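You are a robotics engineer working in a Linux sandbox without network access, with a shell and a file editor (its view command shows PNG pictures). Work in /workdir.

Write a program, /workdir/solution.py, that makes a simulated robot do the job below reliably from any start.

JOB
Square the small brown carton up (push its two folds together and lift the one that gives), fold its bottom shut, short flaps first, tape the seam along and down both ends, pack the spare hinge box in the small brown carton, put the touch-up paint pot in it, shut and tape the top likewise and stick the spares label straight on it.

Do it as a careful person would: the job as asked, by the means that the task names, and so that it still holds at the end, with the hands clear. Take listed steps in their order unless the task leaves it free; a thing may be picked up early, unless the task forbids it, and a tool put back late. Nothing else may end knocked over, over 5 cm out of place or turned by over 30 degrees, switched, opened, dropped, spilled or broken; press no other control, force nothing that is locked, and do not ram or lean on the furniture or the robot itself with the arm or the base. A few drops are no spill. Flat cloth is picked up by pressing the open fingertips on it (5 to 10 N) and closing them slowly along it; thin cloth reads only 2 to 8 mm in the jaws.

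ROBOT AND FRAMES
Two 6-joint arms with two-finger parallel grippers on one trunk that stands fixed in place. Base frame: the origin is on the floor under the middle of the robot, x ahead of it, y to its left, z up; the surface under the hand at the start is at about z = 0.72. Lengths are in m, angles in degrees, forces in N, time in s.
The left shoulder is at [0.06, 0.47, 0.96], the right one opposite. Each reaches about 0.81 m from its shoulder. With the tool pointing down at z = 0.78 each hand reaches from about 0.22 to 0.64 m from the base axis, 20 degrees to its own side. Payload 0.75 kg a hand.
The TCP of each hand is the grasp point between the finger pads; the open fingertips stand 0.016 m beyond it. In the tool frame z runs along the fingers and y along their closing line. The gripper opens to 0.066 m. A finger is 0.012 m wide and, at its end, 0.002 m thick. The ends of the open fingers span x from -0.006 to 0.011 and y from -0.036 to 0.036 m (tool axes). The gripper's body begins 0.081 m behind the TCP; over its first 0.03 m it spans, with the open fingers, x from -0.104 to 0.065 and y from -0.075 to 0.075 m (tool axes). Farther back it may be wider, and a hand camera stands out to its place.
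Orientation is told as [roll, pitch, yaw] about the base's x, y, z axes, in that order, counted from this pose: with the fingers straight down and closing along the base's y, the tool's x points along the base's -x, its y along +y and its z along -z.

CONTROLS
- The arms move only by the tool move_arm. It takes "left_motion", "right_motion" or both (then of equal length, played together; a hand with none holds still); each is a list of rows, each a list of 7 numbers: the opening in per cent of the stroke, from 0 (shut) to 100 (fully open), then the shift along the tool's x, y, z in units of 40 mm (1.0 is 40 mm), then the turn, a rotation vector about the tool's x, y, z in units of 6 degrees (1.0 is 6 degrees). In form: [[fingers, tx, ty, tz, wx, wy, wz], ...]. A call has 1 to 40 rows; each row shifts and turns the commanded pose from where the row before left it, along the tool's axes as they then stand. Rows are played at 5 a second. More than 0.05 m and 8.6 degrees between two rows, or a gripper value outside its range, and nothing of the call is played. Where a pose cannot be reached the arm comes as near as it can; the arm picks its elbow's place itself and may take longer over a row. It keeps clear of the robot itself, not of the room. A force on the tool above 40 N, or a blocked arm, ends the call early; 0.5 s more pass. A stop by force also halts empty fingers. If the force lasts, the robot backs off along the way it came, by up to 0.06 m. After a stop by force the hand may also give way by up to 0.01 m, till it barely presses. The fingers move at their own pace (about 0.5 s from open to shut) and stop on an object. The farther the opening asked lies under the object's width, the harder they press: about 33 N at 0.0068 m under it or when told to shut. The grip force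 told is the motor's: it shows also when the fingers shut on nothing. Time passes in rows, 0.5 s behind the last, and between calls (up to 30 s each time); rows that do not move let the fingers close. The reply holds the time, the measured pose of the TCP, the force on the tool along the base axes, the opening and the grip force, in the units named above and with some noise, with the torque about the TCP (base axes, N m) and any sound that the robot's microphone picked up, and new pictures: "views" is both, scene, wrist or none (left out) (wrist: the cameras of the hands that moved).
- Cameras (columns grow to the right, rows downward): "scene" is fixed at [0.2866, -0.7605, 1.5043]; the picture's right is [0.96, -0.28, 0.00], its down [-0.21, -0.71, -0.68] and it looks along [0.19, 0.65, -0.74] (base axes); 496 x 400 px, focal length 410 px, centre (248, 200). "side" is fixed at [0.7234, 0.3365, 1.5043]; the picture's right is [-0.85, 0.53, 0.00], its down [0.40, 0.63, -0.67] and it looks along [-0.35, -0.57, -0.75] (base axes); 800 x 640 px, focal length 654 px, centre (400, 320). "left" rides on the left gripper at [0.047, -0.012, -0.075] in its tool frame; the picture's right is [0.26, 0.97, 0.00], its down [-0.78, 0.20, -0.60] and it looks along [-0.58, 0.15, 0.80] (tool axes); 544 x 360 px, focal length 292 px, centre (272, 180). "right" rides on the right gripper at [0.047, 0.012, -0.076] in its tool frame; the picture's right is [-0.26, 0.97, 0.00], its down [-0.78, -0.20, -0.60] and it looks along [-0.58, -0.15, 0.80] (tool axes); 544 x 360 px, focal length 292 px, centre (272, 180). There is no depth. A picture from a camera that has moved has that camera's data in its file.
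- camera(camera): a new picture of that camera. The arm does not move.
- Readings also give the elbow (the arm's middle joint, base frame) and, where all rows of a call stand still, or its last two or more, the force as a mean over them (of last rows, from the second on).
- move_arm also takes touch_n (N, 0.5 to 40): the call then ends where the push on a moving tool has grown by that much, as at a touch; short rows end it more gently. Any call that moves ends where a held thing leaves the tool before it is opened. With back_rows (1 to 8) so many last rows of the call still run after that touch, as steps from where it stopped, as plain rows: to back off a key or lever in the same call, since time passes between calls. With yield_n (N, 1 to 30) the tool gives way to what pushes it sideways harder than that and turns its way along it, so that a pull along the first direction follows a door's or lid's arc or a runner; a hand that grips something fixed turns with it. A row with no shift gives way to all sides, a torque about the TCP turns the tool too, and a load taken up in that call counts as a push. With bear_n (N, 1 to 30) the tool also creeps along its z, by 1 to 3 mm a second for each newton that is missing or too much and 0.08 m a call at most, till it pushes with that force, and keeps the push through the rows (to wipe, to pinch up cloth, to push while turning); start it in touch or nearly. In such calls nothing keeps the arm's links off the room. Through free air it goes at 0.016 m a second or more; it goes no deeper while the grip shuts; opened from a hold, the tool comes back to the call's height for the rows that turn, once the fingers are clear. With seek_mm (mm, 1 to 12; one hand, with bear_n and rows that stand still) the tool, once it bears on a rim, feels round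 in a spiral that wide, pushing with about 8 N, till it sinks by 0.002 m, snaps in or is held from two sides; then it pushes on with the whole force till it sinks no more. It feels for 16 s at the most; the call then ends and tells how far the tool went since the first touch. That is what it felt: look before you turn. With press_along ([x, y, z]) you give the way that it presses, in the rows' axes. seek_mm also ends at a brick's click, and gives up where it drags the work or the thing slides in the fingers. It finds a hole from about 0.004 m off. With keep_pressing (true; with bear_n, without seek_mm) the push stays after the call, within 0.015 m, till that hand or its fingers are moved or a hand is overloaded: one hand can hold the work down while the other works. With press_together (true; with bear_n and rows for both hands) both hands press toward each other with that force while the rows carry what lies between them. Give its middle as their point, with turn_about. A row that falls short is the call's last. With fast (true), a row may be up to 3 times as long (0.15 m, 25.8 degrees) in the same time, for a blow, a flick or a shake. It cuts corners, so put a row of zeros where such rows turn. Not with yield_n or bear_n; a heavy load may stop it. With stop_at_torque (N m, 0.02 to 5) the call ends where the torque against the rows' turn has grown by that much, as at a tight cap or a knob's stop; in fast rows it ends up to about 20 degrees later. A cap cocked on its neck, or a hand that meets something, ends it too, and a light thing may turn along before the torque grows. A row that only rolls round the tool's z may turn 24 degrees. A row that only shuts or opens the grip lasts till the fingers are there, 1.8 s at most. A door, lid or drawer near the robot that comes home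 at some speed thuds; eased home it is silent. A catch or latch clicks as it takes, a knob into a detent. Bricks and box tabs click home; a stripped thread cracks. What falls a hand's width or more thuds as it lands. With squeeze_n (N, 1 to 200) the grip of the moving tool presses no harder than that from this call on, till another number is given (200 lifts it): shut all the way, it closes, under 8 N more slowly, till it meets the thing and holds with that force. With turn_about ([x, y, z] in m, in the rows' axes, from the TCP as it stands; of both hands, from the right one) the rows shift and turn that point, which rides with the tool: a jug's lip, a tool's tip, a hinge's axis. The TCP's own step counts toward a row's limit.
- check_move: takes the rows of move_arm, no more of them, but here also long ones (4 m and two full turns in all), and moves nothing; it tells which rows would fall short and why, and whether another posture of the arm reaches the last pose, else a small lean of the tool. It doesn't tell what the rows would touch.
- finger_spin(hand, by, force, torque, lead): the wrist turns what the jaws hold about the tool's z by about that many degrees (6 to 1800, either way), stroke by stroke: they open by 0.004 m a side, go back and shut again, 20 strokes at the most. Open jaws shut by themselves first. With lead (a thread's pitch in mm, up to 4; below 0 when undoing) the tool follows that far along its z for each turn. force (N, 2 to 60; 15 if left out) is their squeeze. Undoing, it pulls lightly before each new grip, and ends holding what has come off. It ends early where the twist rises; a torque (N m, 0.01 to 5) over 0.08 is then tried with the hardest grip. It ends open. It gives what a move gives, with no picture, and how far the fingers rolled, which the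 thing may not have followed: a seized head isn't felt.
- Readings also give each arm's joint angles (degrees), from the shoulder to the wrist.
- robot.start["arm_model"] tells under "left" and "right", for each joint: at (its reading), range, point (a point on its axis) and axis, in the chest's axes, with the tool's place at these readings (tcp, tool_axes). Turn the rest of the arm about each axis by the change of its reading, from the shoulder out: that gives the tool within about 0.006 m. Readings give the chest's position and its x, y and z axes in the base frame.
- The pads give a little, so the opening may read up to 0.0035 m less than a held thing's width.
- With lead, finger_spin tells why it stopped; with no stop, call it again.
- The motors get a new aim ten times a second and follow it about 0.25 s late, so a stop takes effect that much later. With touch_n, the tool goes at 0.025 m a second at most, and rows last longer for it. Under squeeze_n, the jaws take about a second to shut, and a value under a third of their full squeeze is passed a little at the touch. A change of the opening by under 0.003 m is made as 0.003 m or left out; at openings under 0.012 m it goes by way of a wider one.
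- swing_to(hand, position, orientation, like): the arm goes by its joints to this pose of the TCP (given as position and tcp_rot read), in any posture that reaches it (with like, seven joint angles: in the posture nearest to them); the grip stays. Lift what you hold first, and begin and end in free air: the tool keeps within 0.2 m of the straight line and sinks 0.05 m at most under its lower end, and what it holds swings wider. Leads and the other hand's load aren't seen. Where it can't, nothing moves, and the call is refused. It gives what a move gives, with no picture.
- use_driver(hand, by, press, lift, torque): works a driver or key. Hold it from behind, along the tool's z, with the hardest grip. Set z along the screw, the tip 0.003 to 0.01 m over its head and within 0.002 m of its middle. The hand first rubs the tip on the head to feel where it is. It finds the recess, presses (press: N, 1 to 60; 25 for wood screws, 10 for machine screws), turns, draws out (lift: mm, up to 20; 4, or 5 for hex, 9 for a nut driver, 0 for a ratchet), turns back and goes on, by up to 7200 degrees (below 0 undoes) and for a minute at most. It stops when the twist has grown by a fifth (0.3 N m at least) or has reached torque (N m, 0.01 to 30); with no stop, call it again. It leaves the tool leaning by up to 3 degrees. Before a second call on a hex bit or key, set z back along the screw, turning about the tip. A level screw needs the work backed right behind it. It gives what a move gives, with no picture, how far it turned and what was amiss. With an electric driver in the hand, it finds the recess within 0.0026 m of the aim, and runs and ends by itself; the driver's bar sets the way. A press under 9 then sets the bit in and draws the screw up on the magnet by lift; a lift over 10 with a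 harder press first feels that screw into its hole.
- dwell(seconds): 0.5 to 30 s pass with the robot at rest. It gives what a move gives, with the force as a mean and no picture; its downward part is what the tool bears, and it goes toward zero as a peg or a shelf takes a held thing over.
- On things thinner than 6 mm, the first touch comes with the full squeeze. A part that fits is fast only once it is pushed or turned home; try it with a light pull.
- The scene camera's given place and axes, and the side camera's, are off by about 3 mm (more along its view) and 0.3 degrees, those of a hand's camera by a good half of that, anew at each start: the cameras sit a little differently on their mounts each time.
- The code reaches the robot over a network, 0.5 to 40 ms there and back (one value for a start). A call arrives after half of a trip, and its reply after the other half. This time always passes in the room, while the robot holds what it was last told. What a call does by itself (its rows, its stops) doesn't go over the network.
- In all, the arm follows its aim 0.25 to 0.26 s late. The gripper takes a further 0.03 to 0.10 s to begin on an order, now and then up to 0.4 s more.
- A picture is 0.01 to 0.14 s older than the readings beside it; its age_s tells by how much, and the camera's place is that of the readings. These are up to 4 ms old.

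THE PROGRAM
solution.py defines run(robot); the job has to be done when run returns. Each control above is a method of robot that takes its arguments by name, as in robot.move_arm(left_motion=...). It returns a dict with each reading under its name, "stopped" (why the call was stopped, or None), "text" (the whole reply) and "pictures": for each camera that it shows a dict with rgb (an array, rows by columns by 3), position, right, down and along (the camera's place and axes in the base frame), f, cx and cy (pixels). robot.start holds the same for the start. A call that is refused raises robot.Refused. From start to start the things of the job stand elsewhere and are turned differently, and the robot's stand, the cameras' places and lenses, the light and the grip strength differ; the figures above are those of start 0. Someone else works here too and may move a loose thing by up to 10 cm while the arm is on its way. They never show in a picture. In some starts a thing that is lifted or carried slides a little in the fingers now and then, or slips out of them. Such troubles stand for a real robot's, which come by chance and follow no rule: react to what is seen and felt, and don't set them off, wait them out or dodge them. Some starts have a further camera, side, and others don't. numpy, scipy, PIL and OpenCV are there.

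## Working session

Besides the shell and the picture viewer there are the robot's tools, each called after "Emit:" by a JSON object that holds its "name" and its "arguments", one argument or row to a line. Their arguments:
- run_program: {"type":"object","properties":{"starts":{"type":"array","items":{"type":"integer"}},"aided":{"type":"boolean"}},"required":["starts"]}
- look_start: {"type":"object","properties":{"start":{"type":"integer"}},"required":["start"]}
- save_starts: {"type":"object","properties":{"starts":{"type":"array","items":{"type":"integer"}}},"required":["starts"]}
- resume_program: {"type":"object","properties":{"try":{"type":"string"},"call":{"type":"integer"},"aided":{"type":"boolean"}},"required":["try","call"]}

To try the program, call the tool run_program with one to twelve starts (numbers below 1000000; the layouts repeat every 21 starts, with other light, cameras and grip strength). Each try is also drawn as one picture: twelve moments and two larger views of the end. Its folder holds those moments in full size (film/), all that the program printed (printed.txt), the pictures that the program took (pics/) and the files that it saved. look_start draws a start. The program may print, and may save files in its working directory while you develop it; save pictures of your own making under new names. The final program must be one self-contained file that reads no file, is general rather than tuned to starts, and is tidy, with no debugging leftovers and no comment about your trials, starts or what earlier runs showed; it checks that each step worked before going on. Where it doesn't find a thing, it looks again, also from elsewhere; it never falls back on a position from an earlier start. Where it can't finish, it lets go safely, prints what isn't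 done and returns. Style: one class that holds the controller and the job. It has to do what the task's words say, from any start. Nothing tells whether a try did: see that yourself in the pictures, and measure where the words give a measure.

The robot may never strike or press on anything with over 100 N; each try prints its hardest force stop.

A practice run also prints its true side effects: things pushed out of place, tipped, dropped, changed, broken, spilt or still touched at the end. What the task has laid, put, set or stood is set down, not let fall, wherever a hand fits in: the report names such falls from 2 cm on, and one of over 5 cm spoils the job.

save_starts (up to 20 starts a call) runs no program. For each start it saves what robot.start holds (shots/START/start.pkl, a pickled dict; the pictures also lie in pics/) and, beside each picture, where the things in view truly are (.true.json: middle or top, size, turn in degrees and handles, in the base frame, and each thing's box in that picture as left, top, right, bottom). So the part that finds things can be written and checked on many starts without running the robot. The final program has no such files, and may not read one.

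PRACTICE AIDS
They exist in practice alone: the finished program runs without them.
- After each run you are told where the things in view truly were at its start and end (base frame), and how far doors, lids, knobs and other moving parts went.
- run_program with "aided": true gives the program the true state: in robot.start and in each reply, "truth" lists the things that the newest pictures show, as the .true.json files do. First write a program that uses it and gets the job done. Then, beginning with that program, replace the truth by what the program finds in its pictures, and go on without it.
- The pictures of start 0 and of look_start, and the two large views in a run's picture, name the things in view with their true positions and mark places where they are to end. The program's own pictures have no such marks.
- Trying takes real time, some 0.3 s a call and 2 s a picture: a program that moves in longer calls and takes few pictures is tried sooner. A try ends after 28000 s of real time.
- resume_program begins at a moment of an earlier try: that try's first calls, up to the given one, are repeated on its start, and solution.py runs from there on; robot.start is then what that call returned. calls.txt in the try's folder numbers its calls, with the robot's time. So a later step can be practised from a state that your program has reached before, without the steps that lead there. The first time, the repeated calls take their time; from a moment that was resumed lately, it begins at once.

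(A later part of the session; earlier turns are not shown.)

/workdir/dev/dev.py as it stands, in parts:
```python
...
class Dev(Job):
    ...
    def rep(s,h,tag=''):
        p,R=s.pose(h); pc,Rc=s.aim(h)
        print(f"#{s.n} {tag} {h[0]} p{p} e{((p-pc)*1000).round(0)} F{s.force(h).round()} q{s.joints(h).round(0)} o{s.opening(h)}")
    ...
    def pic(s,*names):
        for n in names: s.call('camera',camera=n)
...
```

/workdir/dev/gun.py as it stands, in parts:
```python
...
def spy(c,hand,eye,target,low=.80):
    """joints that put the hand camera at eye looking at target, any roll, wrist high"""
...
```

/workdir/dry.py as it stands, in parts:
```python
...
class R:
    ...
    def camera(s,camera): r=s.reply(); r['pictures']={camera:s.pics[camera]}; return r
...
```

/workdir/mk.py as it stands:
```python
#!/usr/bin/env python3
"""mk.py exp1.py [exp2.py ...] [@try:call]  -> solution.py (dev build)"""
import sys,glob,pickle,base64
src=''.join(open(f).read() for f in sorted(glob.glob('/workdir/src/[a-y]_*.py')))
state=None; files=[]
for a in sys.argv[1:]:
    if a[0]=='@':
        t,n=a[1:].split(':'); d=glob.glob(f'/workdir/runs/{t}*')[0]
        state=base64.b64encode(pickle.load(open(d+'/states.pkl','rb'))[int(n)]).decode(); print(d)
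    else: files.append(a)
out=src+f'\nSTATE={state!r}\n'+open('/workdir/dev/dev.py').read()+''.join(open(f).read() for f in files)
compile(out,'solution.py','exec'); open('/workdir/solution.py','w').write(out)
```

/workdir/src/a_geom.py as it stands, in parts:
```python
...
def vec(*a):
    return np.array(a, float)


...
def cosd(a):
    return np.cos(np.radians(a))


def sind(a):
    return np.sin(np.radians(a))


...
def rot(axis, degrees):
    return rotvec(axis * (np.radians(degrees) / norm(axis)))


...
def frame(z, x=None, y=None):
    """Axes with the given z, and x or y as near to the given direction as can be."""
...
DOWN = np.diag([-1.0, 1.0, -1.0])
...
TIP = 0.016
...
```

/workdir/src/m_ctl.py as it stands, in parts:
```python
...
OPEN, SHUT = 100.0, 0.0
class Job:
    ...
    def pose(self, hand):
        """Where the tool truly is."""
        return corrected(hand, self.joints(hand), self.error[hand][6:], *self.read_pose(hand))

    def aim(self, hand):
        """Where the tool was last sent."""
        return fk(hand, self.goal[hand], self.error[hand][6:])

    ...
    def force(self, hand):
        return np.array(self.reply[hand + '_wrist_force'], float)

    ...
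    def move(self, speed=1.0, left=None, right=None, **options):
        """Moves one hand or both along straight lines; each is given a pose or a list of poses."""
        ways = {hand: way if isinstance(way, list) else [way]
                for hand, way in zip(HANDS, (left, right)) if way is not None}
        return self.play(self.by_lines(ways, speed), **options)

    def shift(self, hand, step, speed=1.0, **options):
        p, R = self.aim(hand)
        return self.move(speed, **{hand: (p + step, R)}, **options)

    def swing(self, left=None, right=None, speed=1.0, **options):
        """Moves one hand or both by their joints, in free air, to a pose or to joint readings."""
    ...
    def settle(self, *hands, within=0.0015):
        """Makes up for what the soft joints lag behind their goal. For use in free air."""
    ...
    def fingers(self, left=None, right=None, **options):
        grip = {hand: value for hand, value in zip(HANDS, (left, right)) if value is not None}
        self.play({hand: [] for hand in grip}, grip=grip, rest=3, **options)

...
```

View /workdir/tmp/m.png

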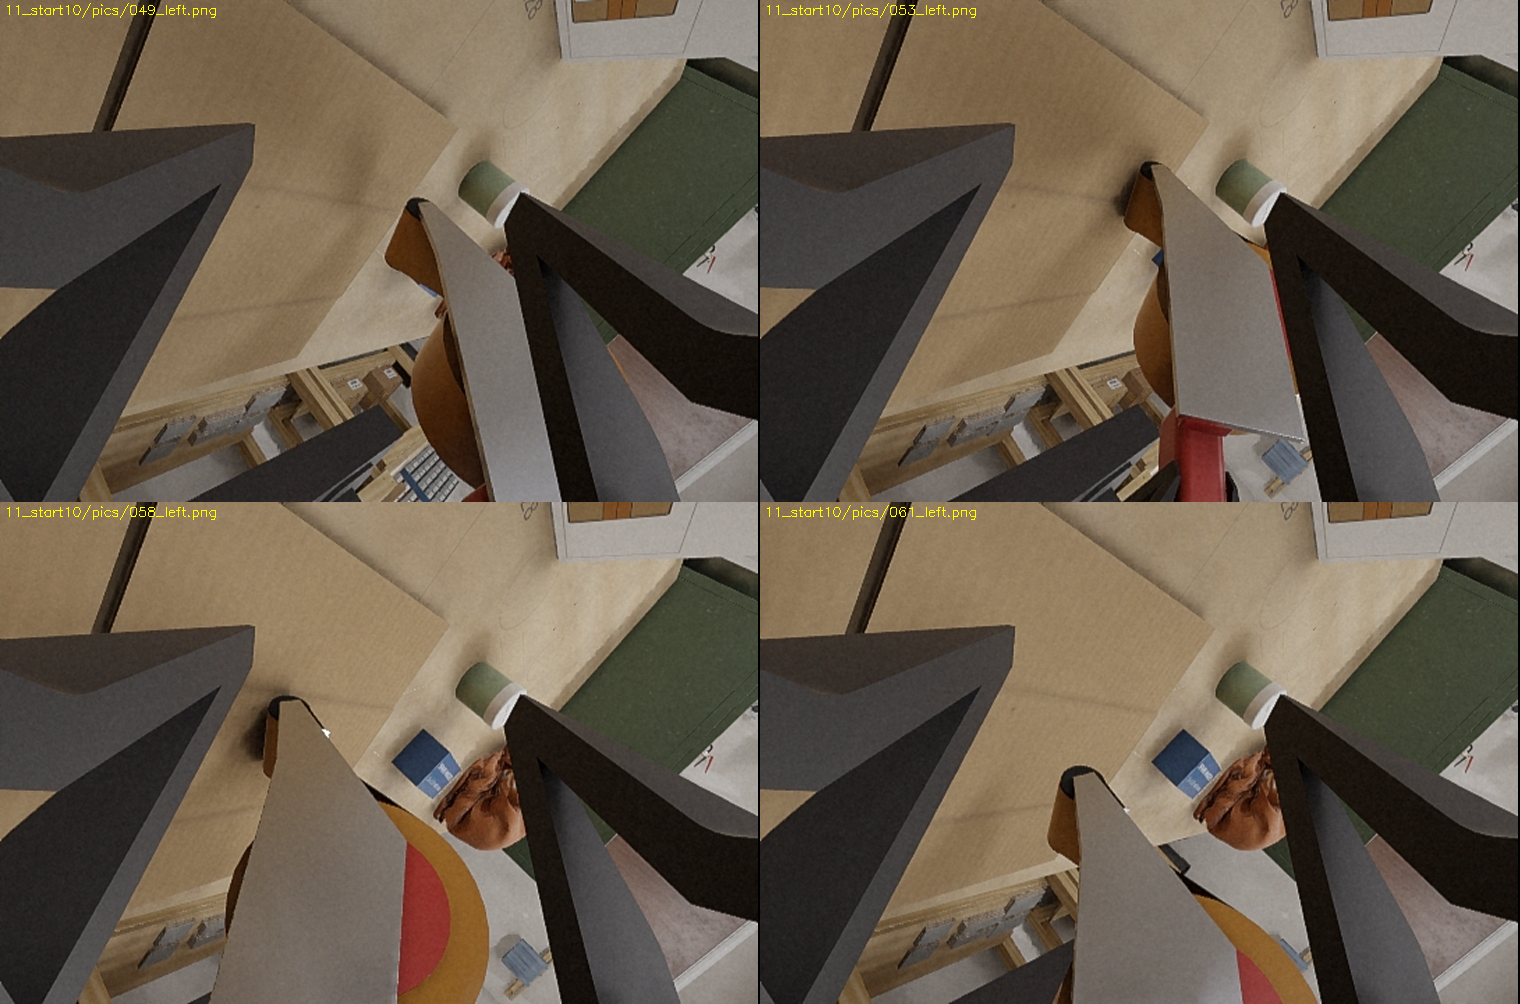

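```bash
cd /workdir && cat dev/e1.py; cat runs/004_start10/printed.txt | head -50
```

```text
def run(robot):
    c=Ctl(robot); C=c.T['C']; o=V(*C['centre']); o[2]=.72
    Rc=rot(Z,C['yaw']+90); P=lambda x,y,z:o+Rc@V(x,y,z)
    RL=Rc@frame([0,-sind(40),-cosd(40)],x=[0,1,0]); RR=Rc@frame([0,sind(20),-cosd(20)],x=[0,-1,0])
    tip=lambda p,R:p-R[:,2]*.016
    c.go2((tip(P(-.0,.15,.14),RL),RL,0),(tip(P(0,-.305,.10),RR),RR,0))
    c.go2((tip(P(-.0,.14,.015),RL),RL,0),(tip(P(0,-.305,.02),RR),RR,0)); c.rep('left');c.rep('right')
    c.go2((tip(P(-.0,.14,-.012),RL),RL,0),(tip(P(0,-.305,-.012),RR),RR,0),v=.01); c.rep('left');c.rep('right')
    c.go2((tip(P(-.0,.115,-.008),RL),RL,0),(tip(P(0,-.28,-.008),RR),RR,0),v=.01); c.rep('left');c.rep('right')
    c.cam('left','right'); c.state()
    for a0,a1 in((0,15),(15,30),(30,60),(60,90)):
        c.path('right',[(tip(P(0,-.12-.155*cosd(a),.155*sind(a)),RR),RR) for a in np.linspace(a0,a1,6)[1:]]); c.rep('right'); c.state(a1)
    c.cam('side'); c.state()
    c.by('right',[0,-.05,0.0],v=.01); c.state()
    c.by('right',[0,-.05,0.1]); c.state()
    c.take(robot.dwell(seconds=5)); c.cam('side','scene');c.state()
#2  l p[0.404 0.134 0.749] e[-3. -1.  2.] F[-6.  3.  4.] q[  32.   39.  109.   82.   32. -125.] o0.0
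#2  r p[ 0.451 -0.322  0.759] e[4. 3. 4.] F[2. 1. 3.] q[  11.   33.  108.   32.   41. -108.] o0.0
STOPPED stopped in row 4 (left hand): the force on the tool passed its limit at 44 N (the readings are from after the 
#3  l p[0.406 0.133 0.738] e[0. 0. 0.] F[-2.  1.  3.] q[  32.   41.  108.   85.   32. -129.] o0.0
#3  r p[ 0.449 -0.322  0.741] e[0. 0. 0.] F[-2. -1.  6.] q[  11.   36.  108.   34.   39. -111.] o0.0
STOPPED stopped in row 3 (left hand): the force on the tool passed its limit at 40 N (the readings are from after the 
#4  l p[0.412 0.13  0.738] e[0. 0. 0.] F[0. 0. 1.] q[  32.   42.  107.   84.   32. -128.] o0.0015
#4  r p[ 0.45  -0.322  0.741] e[0. 0. 0.] F[0. 1. 5.] q[  11.   36.  108.   33.   39. -108.] o0.0
#6  C [0.42, -0.015, 0.722] yaw -85.0 tilt 0 wall 2.0,2.0 bot LRFB [0.0, -0.0, 0.0, 0.0] top [0.0, -0.0, 0.0, 0.0]
#7  r p[ 0.442 -0.301  0.763] e[ -2. -12. -12.] F[ 2. -3. -6.] q[  15.   32.  108.   30.   41. -102.] o0.0
#7 15 C [0.418, -0.004, 0.728] yaw -85.0 tilt 3 wall 2.0,2.0 bot LRFB [0.0, -0.0, 0.0, 0.0] top [0.0, -0.0, 0.0, 0.0]
#8  r p[ 0.442 -0.296  0.798] e[ -1. -22. -14.] F[-3. -9. -6.] q[ 16.  28. 107.  26.  46. -96.] o0.0
#8 30 C [0.418, -0.003, 0.738] yaw -85.0 tilt 8 wall 2.0,2.0 bot LRFB [0.0, -0.0, 0.0, 0.0] top [0.0, -0.0, -0.2, 0.0]
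#9  r p[ 0.446 -0.243  0.864] e[  8. -26.  -5.] F[ -5. -11.   4.] q[ 23.  22. 100.  22.  53. -83.] o0.0
#9 60 C [0.422, -0.004, 0.722] yaw -84.0 tilt 0 wall 49.3,49.3 bot LRFB [-0.0, -0.0, 0.0, 0.0] top [0.9, -0.0, 0.1, 0.0]
#10  r p[ 0.438 -0.146  0.902] e[ 7. -6. 12.] F[-5. -6. 11.] q[ 34.  25.  89.  20.  56. -70.] o0.0
#10 90 C [0.422, -0.005, 0.722] yaw -84.0 tilt 0 wall 86.5,86.5 bot LRFB [-0.0, -0.0, 0.0, 0.0] top [2.2, -0.0, 0.1, 0.0]
#11  C [0.422, -0.005, 0.722] yaw -84.0 tilt 0 wall 86.5,86.5 bot LRFB [-0.0, -0.0, 0.0, 0.0] top [2.2, -0.0, 0.1, 0.0]
#12  C [0.42, -0.004, 0.722] yaw -85.0 tilt 0 wall 67.7,67.7 bot LRFB [-0.0, -0.0, 0.1, 0.0] top [1.5, -0.0, 0.0, 0.0]
#13  C [0.416, -0.005, 0.722] yaw -87.0 tilt 0 wall 20.1,20.1 bot LRFB [-0.0, -0.0, 0.0, 0.0] top [1.0, -0.0, 0.0, 0.0]
#16  C [0.416, -0.005, 0.722] yaw -87.0 tilt 0 wall 20.1,20.1 bot LRFB [-0.0, -0.0, 0.0, 0.0] top [1.0, -0.0, 0.0, 0.0]
```

```bash
cd /workdir && cat > dev/car.py <<'EOF'
def cframe(c):
    C=c.T['C']; o=vec(*C['centre']); o[2]=.72
    Rc=rot(Z,C['yaw']+90); return o,Rc
def tip(p,R,y=0,x=0): return p-R@vec(x,y,TIP),R
def square(c,last=92):
    o,Rc=cframe(c); P=lambda x,y,z:o+Rc@vec(x,y,z)
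    RL=lambda t:Rc@frame([0,-sind(t),-cosd(t)],x=[0,-1,0])
    RR=lambda t:Rc@frame([0,sind(t),-cosd(t)],x=[-1,0,0])   # y axis = +y/up: outer finger is -y
    L=lambda y,z,t:tip(P(0,y,z),RL(t),x=.006)
    Rt=lambda y,z,t:tip(P(0,y,z),RR(t),y=-.034)
    c.swing(left=L(.15,.12,8),right=Rt(-.31,.12,30),grip={'left':SHUT,'right':OPEN})
    c.move(left=L(.14,.015,8),right=Rt(-.305,.015,30)); c.settle('left','right')
    c.move(.3,left=L(.135,.002,8),right=Rt(-.30,.002,30)); c.rep('left'); c.rep('right')
    c.move(.2,left=L(.121,.002,8),right=Rt(-.278,.002,30)); c.rep('left'); c.rep('right'); c.state()
    def both(a):
        r=np.interp(a,[0,30,60,90],[.158,.15,.135,.125]); s=np.interp(a,[50,90],[0,.07]); tl=np.interp(a,[50,90],[8,22]); tr=np.interp(a,[20,90],[30,45])
        return L(.121-s*cosd(a)+.002*(s>0),.002+s*sind(a),tl),Rt(-.12-r*cosd(a)-.002*sind(a),.002+r*sind(a),tr)
    for a0,a1 in((0,15),(15,30),(30,60),(60,last)):
        w=[both(a) for a in np.linspace(a0,a1,5)[1:]]
        c.move(.5,left=[x[0] for x in w],right=[x[1] for x in w]); c.rep('left'); c.rep('right'); c.state(a1)
    c.pic('side')
EOF
cat > dev/e7.py <<'EOF'
def experiment(c):
    square(c)
    c.shift('right',-Z*.006,.3); c.rep('right'); c.state()
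    c.shift('left',vec(-.02,.05,.08)); c.state()
    o,Rc=cframe(c); P=lambda x,y,z:o+Rc@vec(x,y,z)
    R=Rc@frame([cosd(25),-sind(25),0],y=-Z); zc=.17
    g=P(-.085,.04,zc)
    c.swing(left=(g-R[:,2]*.09+Z*.01,R),grip={'left':70}); c.move(left=(g,R)); c.settle('left'); c.rep('left')
    c.fingers(left=SHUT); c.rep('left'); c.state(); c.pic('side')
    c.shift('right',vec(0,-.04,.05)); c.state('released')
    c.swing(right=(vec(.35,-.42,1.0),DOWN))
    c.shift('left',Z*.06,.5); c.state('lifted'); c.pic('side')
    c.shift('left',Z*.04,.5); c.state('lifted')
    p0,R0=c.aim('left')
    for a in(30,60,90):
        Rk=rot(Z,a*.5)@rot(Rc[:,1],a)
        c.move(.6,left=(p0+vec(.06,-.03,0)*a/90,Rk@R0)); c.rep('left'); c.state(a)
    c.pic('side')
EOF
./mk.py dev/gun.py dev/car.py dev/e7.py @009:26; V=1 ./dry.py | grep -v ' C\['
```

```text
/workdir/runs/009_start10
#32  l p[0.408 0.128 0.736] e[ 0.  0. -1.] F[0. 0. 0.] q[ 42.  43.  90.   8.  41. 134.] o0.02
#32  r p[ 0.451 -0.291  0.755] e[6. 1. 2.] F[0. 0. 0.] q[ 10.  36. 107.  51.  42. -27.] o0.02
#33  l p[0.409 0.115 0.736] e[-0.  2. -1.] F[0. 0. 0.] q[ 43.  44.  87.   7.  43. 136.] o0.02
#33  r p[ 0.448 -0.269  0.755] e[6. 2. 2.] F[0. 0. 0.] q[ 13.  36. 106.  52.  41. -24.] o0.02
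#34  l p[0.409 0.115 0.736] e[-0.  2. -1.] F[0. 0. 0.] q[ 43.  44.  87.   7.  43. 136.] o0.02
#34  r p[ 0.449 -0.26   0.805] e[ 7.  2. 12.] F[0. 0. 0.] q[ 14.  29. 106.  47.  45. -17.] o0.02
#35  l p[0.409 0.115 0.736] e[-0.  2. -1.] F[0. 0. 0.] q[ 43.  44.  87.   7.  43. 136.] o0.02
#35  r p[ 0.447 -0.242  0.842] e[ 7.  3. 13.] F[0. 0. 0.] q[ 16.  25. 105.  48.  49. -13.] o0.02
#36  l p[0.408 0.109 0.758] e[-1.  1.  6.] F[0. 0. 0.] q[ 43.  41.  90.  12.  41. 132.] o0.02
#36  r p[ 0.44  -0.184  0.886] e[ 5.  3. 13.] F[0. 0. 0.] q[ 21.  23. 102.  53.  52.  -9.] o0.02
#37  l p[0.406 0.123 0.81 ] e[-2.  2.  6.] F[0. 0. 0.] q[ 38.  31. 100.  27.  37. 117.] o0.02
#37  r p[ 0.433 -0.117  0.886] e[4. 3. 4.] F[0. 0. 0.] q[27. 28. 97. 62. 49. -9.] o0.02
#39  r p[ 0.432 -0.118  0.878] e[3. 2. 2.] F[0. 0. 0.] q[ 27.  28.  98.  63.  49. -10.] o0.02
#45  l p[0.332 0.021 0.896] e[0. 4. 6.] F[0. 0. 0.] q[ 77.  39. 110.  62. -75.  66.] o0.02
#46  l p[0.332 0.021 0.896] e[0. 4. 6.] F[0. 0. 0.] q[ 77.  39. 110.  62. -75.  66.] o0.02
#53  l p[0.351 0.008 0.988] e[-0.  0. -2.] F[0. 0. 0.] q[ 75.  25.  91. 109. -60.  31.] o0.02
#54  l p[ 0.37  -0.002  0.988] e[-1.  1. -2.] F[0. 0. 0.] q[ 67.  29.  71. 145. -65.  20.] o0.02
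#55  l p[ 0.391 -0.014  0.989] e[-1. -1. -1.] F[0. 0. 0.] q[ 58.  31.  62. 173. -64.  23.] o0.02
```

Emit:
{"name": "resume_program", "arguments": {
  "try": "009_start10",
  "call": 26,
  "aided": true
}}

```text
start 10: the program ran to its end; ended at 75 s after 30 calls; force stops 0; side effects: none; picture: runs/012_start10/film.png
truly, at the start (base frame, m): small brown carton middle [0.42, -0.015, 0.722], turned -85.0 degrees; spare hinge box middle [0.453, -0.429, 0.741], turned -104.0 degrees; small brown carton inside top [0.375, -0.019, 0.808], turned -85.0 degrees; touch-up paint pot middle [0.56, -0.414, 0.748], turned -125.0 degrees; spares label middle [0.587, 0.168, 0.795], turned -119.0 degrees; small brown carton back wall middle [0.436, -0.184, 0.732], turned to 178.0 degrees (shut 90.0, open 0.0); small brown carton back top flap middle [0.529, -0.175, 0.732], turned to 0.0 degrees (shut 90.0, open 0.0); small brown carton back bottom flap middle [0.342, -0.192, 0.732], turned to 0.0 degrees (shut 90.0, open 0.0); small brown carton left bottom flap middle [0.327, 0.012, 0.729], turned to 0.0 degrees (shut 90.0, open 0.0); small brown carton front bottom flap middle [0.326, -0.023, 0.722], turned to 0.0 degrees (shut 90.0, open 0.0); small brown carton left wall middle [0.416, 0.02, 0.729], turned to 2.0 degrees (shut 90.0, open 0.0); red tape gun middle [0.434, -0.557, 0.749], turned -1.0 degrees; small brown carton left top flap middle [0.506, 0.029, 0.729], turned to 0.0 degrees (shut 90.0, open 0.0); carton leaflet middle [0.799, -0.185, 0.853], turned -92.0 degrees; small brown carton front top flap middle [0.513, -0.006, 0.722], turned to 0.0 degrees (shut 90.0, open 0.0)
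truly, at the end (base frame, m): small brown carton middle [0.407, 0.03, 0.722], turned -89.0 degrees; spare hinge box middle [0.453, -0.429, 0.741], turned -104.0 degrees; small brown carton inside top [0.362, 0.03, 0.808], turned -89.0 degrees; touch-up paint pot middle [0.56, -0.414, 0.748], turned -125.0 degrees; spares label middle [0.597, 0.189, 0.795], turned -130.0 degrees; small brown carton left wall middle [0.406, 0.066, 0.731], turned to 3.8 degrees (shut 90.0, open 0.0); small brown carton left top flap middle [0.496, 0.066, 0.731], turned to -0.2 degrees (shut 90.0, open 0.0); small brown carton left bottom flap middle [0.317, 0.065, 0.731], turned to 0.4 degrees (shut 90.0, open 0.0); small brown carton front top flap middle [0.501, 0.031, 0.722], turned to -0.1 degrees (shut 90.0, open 0.0); small brown carton front bottom flap middle [0.313, 0.03, 0.722], turned to 0.0 degrees (shut 90.0, open 0.0); small brown carton back wall middle [0.408, -0.139, 0.737], turned to 176.2 degrees (shut 90.0, open 0.0); small brown carton back top flap middle [0.502, -0.138, 0.737], turned to 0.4 degrees (shut 90.0, open 0.0); small brown carton back bottom flap middle [0.314, -0.14, 0.737], turned to 0.3 degrees (shut 90.0, open 0.0); small brown carton right wall middle [0.409, -0.175, 0.727], turned to 3.8 degrees (shut 90.0, open 0.0); small brown carton right top flap middle [0.499, -0.174, 0.727], turned to 0.0 degrees (shut 90.0, open 0.0); red tape gun middle [0.434, -0.557, 0.749], turned -1.0 degrees
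truly, parts that move: small brown carton back wall turns from 90 (shut) to 0 (open) degrees: 178 at the start, 155.7 to 178 on the way, 176.2 at the end; small brown carton back top flap turns from 90 (shut) to 0 (open) degrees: 0 at the start, 0 to 0.4 on the way, 0.4 at the end; small brown carton back bottom flap turns from 90 (shut) to 0 (open) degrees: 0 at the start, 0 to 0.3 on the way, 0.3 at the end; small brown carton left bottom flap turns from 90 (shut) to 0 (open) degrees: 0 at the start, 0 to 1.8 on the way, 0.4 at the end; small brown carton front bottom flap turns from 90 (shut) to 0 (open) degrees: 0 at the start, -1.3 to 0 on the way, 0 at the end; small brown carton left wall turns from 90 (shut) to 0 (open) degrees: 2 at the start, 2 to 24.3 on the way, 3.8 at the end; small brown carton left top flap turns from 90 (shut) to 0 (open) degrees: 0 at the start, -0.5 to 0 on the way, -0.2 at the end; small brown carton front top flap turns from 90 (shut) to 0 (open) degrees: 0 at the start, -0.6 to 1.6 on the way, -0.1 at the end
0.415 0.122 0.739] e[6. 8. 2.] F[-6. 10.  3.] q[ 42.  44.  87.   7.  43. 136.] o0.0
#35  r p[ 0.447 -0.262  0.827] e[  7. -17.  -1.] F[-0. -5. -5.] q[ 13.  26. 106.  47.  49. -14.] o0.066
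#35 30 C[0.422, -0.007, 0.746] yaw -85.0 tilt 12 wall 2 botLRFB 0 0 0 0 top 0 0 0 0
#36  l p[0.41  0.109 0.749] e[ 1.  2. -2.] F[ 8. -7. -5.] q[ 43.  42.  89.  12.  41. 133.] o0.0
#36  r p[ 0.435 -0.189  0.871] e[-0. -2. -2.] F[ 0. -1. -4.] q[ 21.  24. 103.  53.  51. -10.] o0.066
#36 60 C[0.417, 0.002, 0.771] yaw -86.0 tilt 24 wall 2 botLRFB 0 0 0 0 top 0 0 0 0
#37  l p[0.408 0.121 0.804] e[ 0. -0. -1.] F[ 8. -7. -5.] q[ 38.  32.  98.  27.  37. 117.] o0.0
#37  r p[ 0.446 -0.144  0.88 ] e[ 17. -25.  -3.] F[ -9. -14.   4.] q[24. 27. 99. 60. 50. -8.] o0.066
#37 92 C[0.418, 0.022, 0.758] yaw -86.0 tilt 17 wall 24 botLRFB 0 0 0 0 top 0 0 1 0
#39  r p[ 0.444 -0.137  0.877] e[ 15. -18.   1.] F[ -2. -12.   7.] q[ 25.  28.  98.  62.  49. -10.] o0.066
#39  C[0.417, 0.03, 0.757] yaw -86.0 tilt 16 wall 24 botLRFB 0 0 0 0 top 0 0 2 0
#40  C[0.416, 0.031, 0.757] yaw -86.0 tilt 16 wall 24 botLRFB 0 0 0 0 top 0 0 2 0
#41 TEXT left hand out of reach, approached as far as the arm can: row 16 (row 16: the arm would meet the robot's body; short by 0.009 m and 4.0 degrees)
#45  l p[0.353 0.026 0.851] e[ 25. -39. -39.] F[ 1. -6. -4.] q[ 71.  37. 114.  55. -56.  82.] o0.0457
#46  l p[0.355 0.029 0.85 ] e[ 27. -36. -40.] F[ 1. -4. -4.] q[ 71.  37. 114.  56. -56.  81.] o0.0
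#46  C[0.415, 0.035, 0.756] yaw -86.0 tilt 16 wall 24 botLRFB 2 0 -1 0 top 0 0 0 0
#48 released C[0.411, 0.041, 0.769] yaw -87.0 tilt 23 wall 14 botLRFB 1 0 -1 0 top 0 0 0 0
#50 lifted C[0.407, 0.03, 0.722] yaw -89.0 tilt 0 wall 4 botLRFB 0 0 0 0 top 0 0 0 0
#52 lifted C[0.407, 0.03, 0.722] yaw -89.0 tilt 0 wall 4 botLRFB 0 0 0 0 top 0 0 0 0
#53  l p[0.4   0.026 0.938] e[ 51. -29. -52.] F[-5.  8.  0.] q[ 61.  23.  93. 133. -37.  11.] o0.0
#53 30 C[0.407, 0.03, 0.722] yaw -89.0 tilt 0 wall 4 botLRFB 0 0 0 0 top 0 0 0 0
#54  l p[0.408 0.011 0.926] e[ 40. -34. -64.] F[-7.  9. -2.] q[ 54.  34.  68. 175. -60.  -8.] o0.0
#54 60 C[0.407, 0.03, 0.722] yaw -89.0 tilt 0 wall 4 botLRFB 0 0 0 0 top 0 0 0 0
#55 TEXT left hand out of reach, approached as far as the arm can: row 1 (row 1: joint 4 at its end (1 is at the shoulder); short by 0.003 m and 4.0 degrees)
#55  l p[0.408 0.011 0.925] e[ 20. -24. -65.] F[-8. 10. -2.] q[ 54.  34.  68. 175. -60.  -8.] o0.0
#55 90 C[0.407, 0.03, 0.722] yaw -89.0 tilt 0 wall 4 botLRFB 0 0 0 0 top 0 0 0 0
```

```bash
cd /workdir && head -12 runs/012_start10/printed.txt; ls runs/012_start10/film
```

```text
#32  l p[0.409 0.128 0.74 ] e[2. 1. 3.] F[-6.  5.  3.] q[ 42.  42.  90.   8.  41. 134.] o0.0
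#32  r p[ 0.444 -0.293  0.753] e[-1. -0.  0.] F[-6. -3.  4.] q[ 10.  36. 108.  51.  43. -27.] o0.066
#33  l p[0.413 0.119 0.739] e[4. 5. 2.] F[-7.  9.  4.] q[ 43.  44.  87.   7.  43. 136.] o0.0
#33  r p[ 0.448 -0.279  0.753] e[ 5. -8.  0.] F[-6. -6.  4.] q[ 12.  36. 107.  52.  42. -24.] o0.066
#33  C[0.421, -0.012, 0.722] yaw -84.0 tilt 0 wall 2 botLRFB 0 0 0 0 top 0 0 0 0
#34  l p[0.413 0.12  0.739] e[5. 6. 2.] F[-7. 10.  4.] q[ 42.  44.  87.   7.  43. 136.] o0.0
#34  r p[ 0.448 -0.276  0.79 ] e[  6. -14.  -3.] F[-0. -5. -6.] q[ 12.  31. 107.  47.  45. -18.] o0.066
#34 15 C[0.421, -0.011, 0.733] yaw -85.0 tilt 5 wall 2 botLRFB 0 0 0 0 top 0 0 0 0
#35  l p[0.415 0.122 0.739] e[6. 8. 2.] F[-6. 10.  3.] q[ 42.  44.  87.   7.  43. 136.] o0.0
#35  r p[ 0.447 -0.262  0.827] e[  7. -17.  -1.] F[-0. -5. -5.] q[ 13.  26. 106.  47.  49. -14.] o0.066
#35 30 C[0.422, -0.007, 0.746] yaw -85.0 tilt 12 wall 2 botLRFB 0 0 0 0 top 0 0 0 0
#36  l p[0.41  0.109 0.749] e[ 1.  2. -2.] F[ 8. -7. -5.] q[ 43.  42.  89.  12.  41. 133.] o0.0
00_0s.png
01_5s.png
02_11s.png
03_23s.png
04_35s.png
05_40s.png
06_45s.png
07_52s.png
08_57s.png
09_68s.png
10_74s.png
11_75s.png
```

View /workdir/runs/012_start10/film.png

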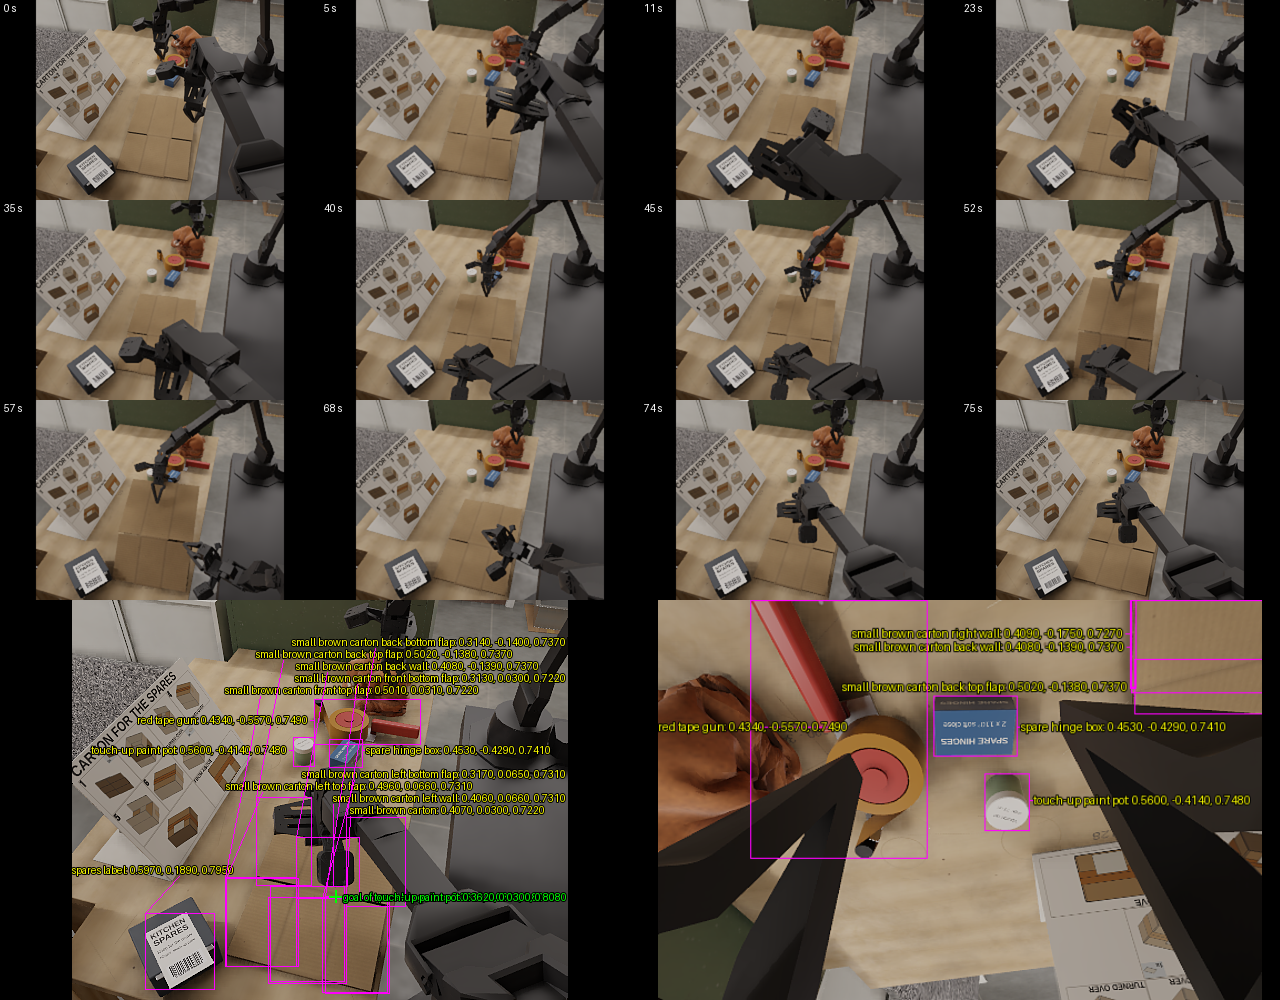

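```bash
cd /workdir && cat > dev/e8.py <<'EOF'
def brief(c,tag):
    T=c.T; C=T['C']; e=lambda h:((c.pose(h)[0]-c.aim(h)[0])*1000).round()
    print(f"#{c.n} {tag} y{C['centre'][1]} tilt{C['tilt']} wall {T['C left wall']['now']} L{e('left')}{c.force('left').round()} R{e('right')}{c.force('right').round()}")
def experiment(c):
    o,Rc=cframe(c); P=lambda x,y,z:o+Rc@vec(x,y,z)
    RL=lambda t:Rc@frame([0,-sind(t),-cosd(t)],x=[0,-1,0])
    RR=lambda t:Rc@frame([0,sind(t),-cosd(t)],x=[0,-1,0])
    L=lambda y,z,t=8:tip(P(0,y,z),RL(t),x=.006)
    Rt=lambda y,z,t=15:tip(P(0,y,z),RR(t),x=-.006)
    c.swing(left=L(.15,.12),right=Rt(-.31,.12),grip={'left':SHUT,'right':SHUT})
    c.move(left=L(.14,.015),right=Rt(-.305,.015)); c.settle('left','right')
    c.move(.3,left=L(.135,.0),right=Rt(-.30,.002))
    c.move(.2,left=L(.121,.0),right=Rt(-.28,.002)); brief(c,'touch')
    c.move(.2,right=Rt(-.278,.03)); brief(c,'lift')
    for k in range(1,9):
        c.move(.2,left=L(.121-.002*k,0),right=Rt(-.278+.004*k,.03)); brief(c,k)
        if c.T['C left wall']['now']>6: break
    for a in(20,30,40,50,60,70):
        r=.17-np.interp(a,[20,50],[.02,.012])
        c.move(.3,left=L(.116,0),right=Rt(-.12-r*cosd(a),r*sind(a))); brief(c,a)
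    c.pic('side')
    for a in(60,50,40,30,20):
        r=.165
        c.move(.3,right=Rt(-.12-r*cosd(a),r*sind(a))); brief(c,a)
EOF
./mk.py dev/gun.py dev/car.py dev/e8.py @009:26; ./dry.py | tail -1
```

```text
/workdir/runs/009_start10
#54 20 y-0.015 tilt0 wall 2.0 L[-0.  2.  6.][0. 0. 0.] R[-0. -0. -1.][0. 0. 0.]
```

Emit:
{"name": "resume_program", "arguments": {
  "try": "009_start10",
  "call": 26,
  "aided": true
}}

```text
start 10: the program ran to its end; ended at 66 s after 28 calls; force stops 0; side effects: spares carton right is still touched; spares carton left is still touched; picture: runs/013_start10/film.png
truly, at the start (base frame, m): small brown carton middle [0.42, -0.015, 0.722], turned -85.0 degrees; spare hinge box middle [0.453, -0.429, 0.741], turned -104.0 degrees; small brown carton inside top [0.375, -0.019, 0.808], turned -85.0 degrees; touch-up paint pot middle [0.56, -0.414, 0.748], turned -125.0 degrees; spares label middle [0.587, 0.168, 0.795], turned -119.0 degrees; small brown carton back wall middle [0.436, -0.184, 0.732], turned to 178.0 degrees (shut 90.0, open 0.0); small brown carton back top flap middle [0.529, -0.175, 0.732], turned to 0.0 degrees (shut 90.0, open 0.0); small brown carton back bottom flap middle [0.342, -0.192, 0.732], turned to 0.0 degrees (shut 90.0, open 0.0); small brown carton left bottom flap middle [0.327, 0.012, 0.729], turned to 0.0 degrees (shut 90.0, open 0.0); small brown carton front bottom flap middle [0.326, -0.023, 0.722], turned to 0.0 degrees (shut 90.0, open 0.0); small brown carton left wall middle [0.416, 0.02, 0.729], turned to 2.0 degrees (shut 90.0, open 0.0); red tape gun middle [0.434, -0.557, 0.749], turned -1.0 degrees; small brown carton left top flap middle [0.506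, 0.029, 0.729], turned to 0.0 degrees (shut 90.0, open 0.0); carton leaflet middle [0.799, -0.185, 0.853], turned -92.0 degrees; small brown carton front top flap middle [0.513, -0.006, 0.722], turned to 0.0 degrees (shut 90.0, open 0.0)
truly, at the end (base frame, m): small brown carton middle [0.419, -0.018, 0.722], turned -85.0 degrees; spare hinge box middle [0.453, -0.429, 0.741], turned -104.0 degrees; small brown carton inside top [0.375, -0.022, 0.808], turned -85.0 degrees; touch-up paint pot middle [0.56, -0.414, 0.748], turned -125.0 degrees; spares label middle [0.587, 0.168, 0.795], turned -119.0 degrees; small brown carton left wall middle [0.415, 0.024, 0.758], turned to 22.8 degrees (shut 90.0, open 0.0); small brown carton right wall middle [0.438, -0.216, 0.755], turned to 22.7 degrees (shut 90.0, open 0.0); small brown carton left top flap middle [0.505, 0.033, 0.758], turned to 0.0 degrees (shut 90.0, open 0.0); small brown carton right top flap middle [0.527, -0.208, 0.755], turned to -0.0 degrees (shut 90.0, open 0.0); small brown carton back wall middle [0.434, -0.174, 0.791], turned to 157.3 degrees (shut 90.0, open 0.0); small brown carton right bottom flap middle [0.348, -0.225, 0.755], turned to 0.0 degrees (shut 90.0, open 0.0); small brown carton left bottom flap middle [0.326, 0.016, 0.758], turned to -0.0 degrees (shut 90.0, open 0.0); small brown carton back top flap middle [0.527, -0.165, 0.791], turned to 0.0 degrees (shut 90.0, open 0.0); small brown carton front top flap middle [0.513, -0.009, 0.722], turned to 0.4 degrees (shut 90.0, open 0.0); small brown carton back bottom flap middle [0.341, -0.183, 0.791], turned to 0.0 degrees (shut 90.0, open 0.0); small brown carton front bottom flap middle [0.326, -0.027, 0.722], turned to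 0.5 degrees (shut 90.0, open 0.0)
truly, parts that move: small brown carton back wall turns from 90 (shut) to 0 (open) degrees: 178 at the start, 113.6 to 178 on the way, 157.3 at the end; small brown carton back top flap turns from 90 (shut) to 0 (open) degrees: 0 at the start, 0 to 0 on the way, 0 at the end; small brown carton back bottom flap turns from 90 (shut) to 0 (open) degrees: 0 at the start, 0 to 0 on the way, 0 at the end; small brown carton left bottom flap turns from 90 (shut) to 0 (open) degrees: 0 at the start, 0 to 0 on the way, -0 at the end; small brown carton front bottom flap turns from 90 (shut) to 0 (open) degrees: 0 at the start, 0 to 0.5 on the way, 0.5 at the end; small brown carton left wall turns from 90 (shut) to 0 (open) degrees: 2 at the start, 2 to 66.4 on the way, 22.8 at the end; small brown carton left top flap turns from 90 (shut) to 0 (open) degrees: 0 at the start, 0 to 0 on the way, 0 at the end; small brown carton front top flap turns from 90 (shut) to 0 (open) degrees: 0 at the start, 0 to 0.4 on the way, 0.4 at the end
#33 touch y-0.015 tilt0 wall 2.0 L[3. 3. 3.][-6.  7.  3.] R[  3. -19.   2.][-15. -12.  17.]
#34 lift y-0.013 tilt3 wall 2.0 L[5. 4. 2.][-5.  5.  2.] R[ 2. -6. -2.][ 4. -1. -7.]
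#35 1 y-0.013 tilt3 wall 2.0 L[5. 6. 2.][-9. 10.  4.] R[  2. -10.  -2.][-2. -4. -4.]
#36 2 y-0.013 tilt3 wall 2.0 L[7. 8. 2.][-8. 10.  5.] R[  3. -14.  -2.][-2. -6. -3.]
#37 3 y-0.013 tilt3 wall 2.0 L[ 7. 10.  2.][-9. 12.  7.] R[  5. -18.  -1.][-3. -8. -1.]
#38 4 y-0.013 tilt3 wall 2.0 L[ 7. 12.  1.][-11.  16.  10.] R[  8. -22.   0.][ -7. -10.   2.]
#39 5 y-0.013 tilt3 wall 2.0 L[ 7. 14.  1.][-11.  16.  10.] R[ 10. -26.  -0.][ -7. -11.   2.]
#40 6 y-0.013 tilt3 wall 2.0 L[ 8. 16.  2.][-13.  18.  12.] R[ 12. -30.  -1.][ -7. -13.   3.]
#41 7 y-0.013 tilt3 wall 2.0 L[ 8. 18.  2.][-14.  20.  13.] R[ 14. -34.  -1.][ -7. -14.   2.]
#42 8 y-0.013 tilt3 wall 2.0 L[ 9. 19.  2.][-15.  22.  14.] R[ 15. -38.  -1.][ -6. -16.   4.]
#43 20 y-0.013 tilt6 wall 2.0 L[10.  9.  2.][ 8. -3.  0.] R[  6. -22.  -3.][10. -4. -5.]
#44 30 y-0.012 tilt10 wall 2.0 L[10.  9.  2.][ 6. -2. -0.] R[ 11. -26.  -3.][ -0. -10.  -5.]
#45 40 y-0.01 tilt13 wall 2.0 L[10. 10.  2.][ 6. -1.  2.] R[ 14. -34.  -1.][  1. -12.  -4.]
#46 50 y-0.007 tilt16 wall 2.0 L[10. 11.  2.][ 5.  2. -0.] R[ 18. -44.  -1.][ -1. -16.  -1.]
#47 60 y-0.013 tilt0 wall 56.6 L[10. 11.  2.][4. 1. 1.] R[  7. -13.   4.][-2. -6. -1.]
#48 70 y-0.014 tilt0 wall 66.4 L[10. 11.  2.][ 5.  0. -1.] R[ 10. -14.   3.][ -8. -10.   6.]
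#50 60 y-0.018 tilt0 wall 60.9 L[5. 6. 2.][ 4. -1. -2.] R[ 1. -5. -1.][10.  3. -0.]
#51 50 y-0.018 tilt0 wall 51.7 L[5. 6. 2.][ 4. -1. -2.] R[ 1. -2.  2.][4. 0. 2.]
#52 40 y-0.019 tilt0 wall 42.1 L[4. 5. 2.][ 3. -2. -1.] R[ 1. -4.  0.][ 1. -0.  4.]
#53 30 y-0.018 tilt0 wall 32.3 L[4. 5. 2.][ 3. -0. -2.] R[ 1. -4.  1.][ 2. -1.  4.]
#54 20 y-0.018 tilt0 wall 22.8 L[4. 5. 2.][ 2. -1. -2.] R[ 2. -4.  1.][ 2. -0.  4.]
```

```bash
cd /workdir && cat >> dev/car.py <<'EOF'
def brief(c,tag):
    T=c.T; C=T['C']; e=lambda h:((c.pose(h)[0]-c.aim(h)[0])*1000).round()
    print(f"#{c.n} {tag} C{C['centre']} yaw{C['yaw']} tilt{C['tilt']} wall {T['C left wall']['now']} L{e('left')}{c.force('left').round()} R{e('right')}{c.force('right').round()}")
EOF
cat > dev/e9.py <<'EOF'
def experiment(c):
    o,Rc=cframe(c); P=lambda x,y,z:o+Rc@vec(x,y,z)
    RL=lambda t:Rc@frame([0,-sind(t),-cosd(t)],x=[0,-1,0])
    RR=lambda t:Rc@frame([0,sind(t),-cosd(t)],x=[-1,0,0])
    L=lambda y,z,t=12:tip(P(0,y,z),RL(t),x=.006)
    Rt=lambda y,z,t=15:tip(P(0,y,z),RR(t),y=-.034)
    c.swing(left=L(.15,.12),right=Rt(-.31,.12),grip={'left':SHUT,'right':OPEN})
    c.move(left=L(.14,.015),right=Rt(-.31,.015)); c.settle('left','right')
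    c.move(.3,left=L(.135,.002),right=Rt(-.305,.002))
    c.move(.2,left=L(.117,.002),right=Rt(-.283,.002)); brief(c,'touch')
    o=o+vec(-.06,-.03,0); Rc=np.eye(3)
    c.move(.4,left=L(.117,.002),right=Rt(-.283,.002)); brief(c,'moved')
    # lift flat about left fold
    def up(a,d): return Rt(.12-(.41-d)*cosd(a),.002+(.41-d)*sind(a))
    c.move(.4,left=L(.117,0),right=[up(a,.012) for a in(5,10,15,20)]); brief(c,'lift')
    for d in(.02,.028,.036,.044,.052,.06):
        c.move(.2,right=up(20,d)); brief(c,d)
        if c.T['C left wall']['now']>6: break
    def V(a,r,t): return Rt(-.12-r*cosd(a)-.002*sind(a),r*sind(a),t)
    for a,r,t,tl,s in((60,.15,25,15,0),(70,.145,35,30,.02),(80,.135,45,30,.06),(90,.125,45,30,.07)):
        c.move(.4,left=L(.121-s*cosd(a),s*sind(a),tl),right=V(a,r,t)); brief(c,a)
    c.pic('side')
    top=lambda a,dz:tip(P(0,-.12-.17*cosd(a)+.045,.17*sind(a)+.004+dz),RR(45),y=.034)
    c.move(.3,right=top(90,-.008)); brief(c,'press')
    c.shift('left',vec(0,.04,.06)); c.swing(left=(vec(.3,.3,1.05),DOWN)); brief(c,'left away')
    for far in(110,130,150,165):
        c.move(.4,right=[top(a,-.006) for a in np.linspace(90,far,5)[1:]]); brief(c,far)
        back=max(90,far-40)
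        for a in np.arange(far-10,89,-10):
            c.move(.4,right=top(a,-.002)); brief(c,f'  back {a}')
            if c.T['C left wall']['now']>a+8: break
        if c.T['C left wall']['now']>98: break
    c.pic('side')
EOF
./mk.py dev/gun.py dev/car.py dev/e9.py @009:26; ./dry.py | tail -3
```

```text
/workdir/runs/009_start10
#70   back 115 C[0.42, -0.015, 0.722] yaw-85.0 tilt0 wall 2.0 L[1. 1. 6.][0. 0. 0.] R[-0.  0.  9.][0. 0. 0.]
#71   back 105 C[0.42, -0.015, 0.722] yaw-85.0 tilt0 wall 2.0 L[1. 1. 6.][0. 0. 0.] R[-1. -0.  8.][0. 0. 0.]
#72   back 95 C[0.42, -0.015, 0.722] yaw-85.0 tilt0 wall 2.0 L[1. 1. 6.][0. 0. 0.] R[-1. -0.  8.][0. 0. 0.]
```

```bash
cd /workdir && sed -i 's|top=lambda a,dz:tip(P(0,-.12-.17\*cosd(a)+.045,.17\*sind(a)+.004+dz),RR(45),y=.034)|top=lambda a,dz:tip(P(0,-.12-.17*cosd(a)+.033/sind(a/2)-.002,.17*sind(a)+.004+dz),RR((180-a)/2-(a-90)*.12),y=.034)|' dev/e9.py && grep -n "top=" dev/e9.py && ./mk.py dev/gun.py dev/car.py dev/e9.py @009:26; ./dry.py | tail -1
```

```text
23:    top=lambda a,dz:tip(P(0,-.12-.17*cosd(a)+.033/sind(a/2)-.002,.17*sind(a)+.004+dz),RR((180-a)/2-(a-90)*.12),y=.034)
/workdir/runs/009_start10
#72   back 95 C[0.42, -0.015, 0.722] yaw-85.0 tilt0 wall 2.0 L[1. 1. 6.][0. 0. 0.] R[-0.  1.  9.][0. 0. 0.]
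```

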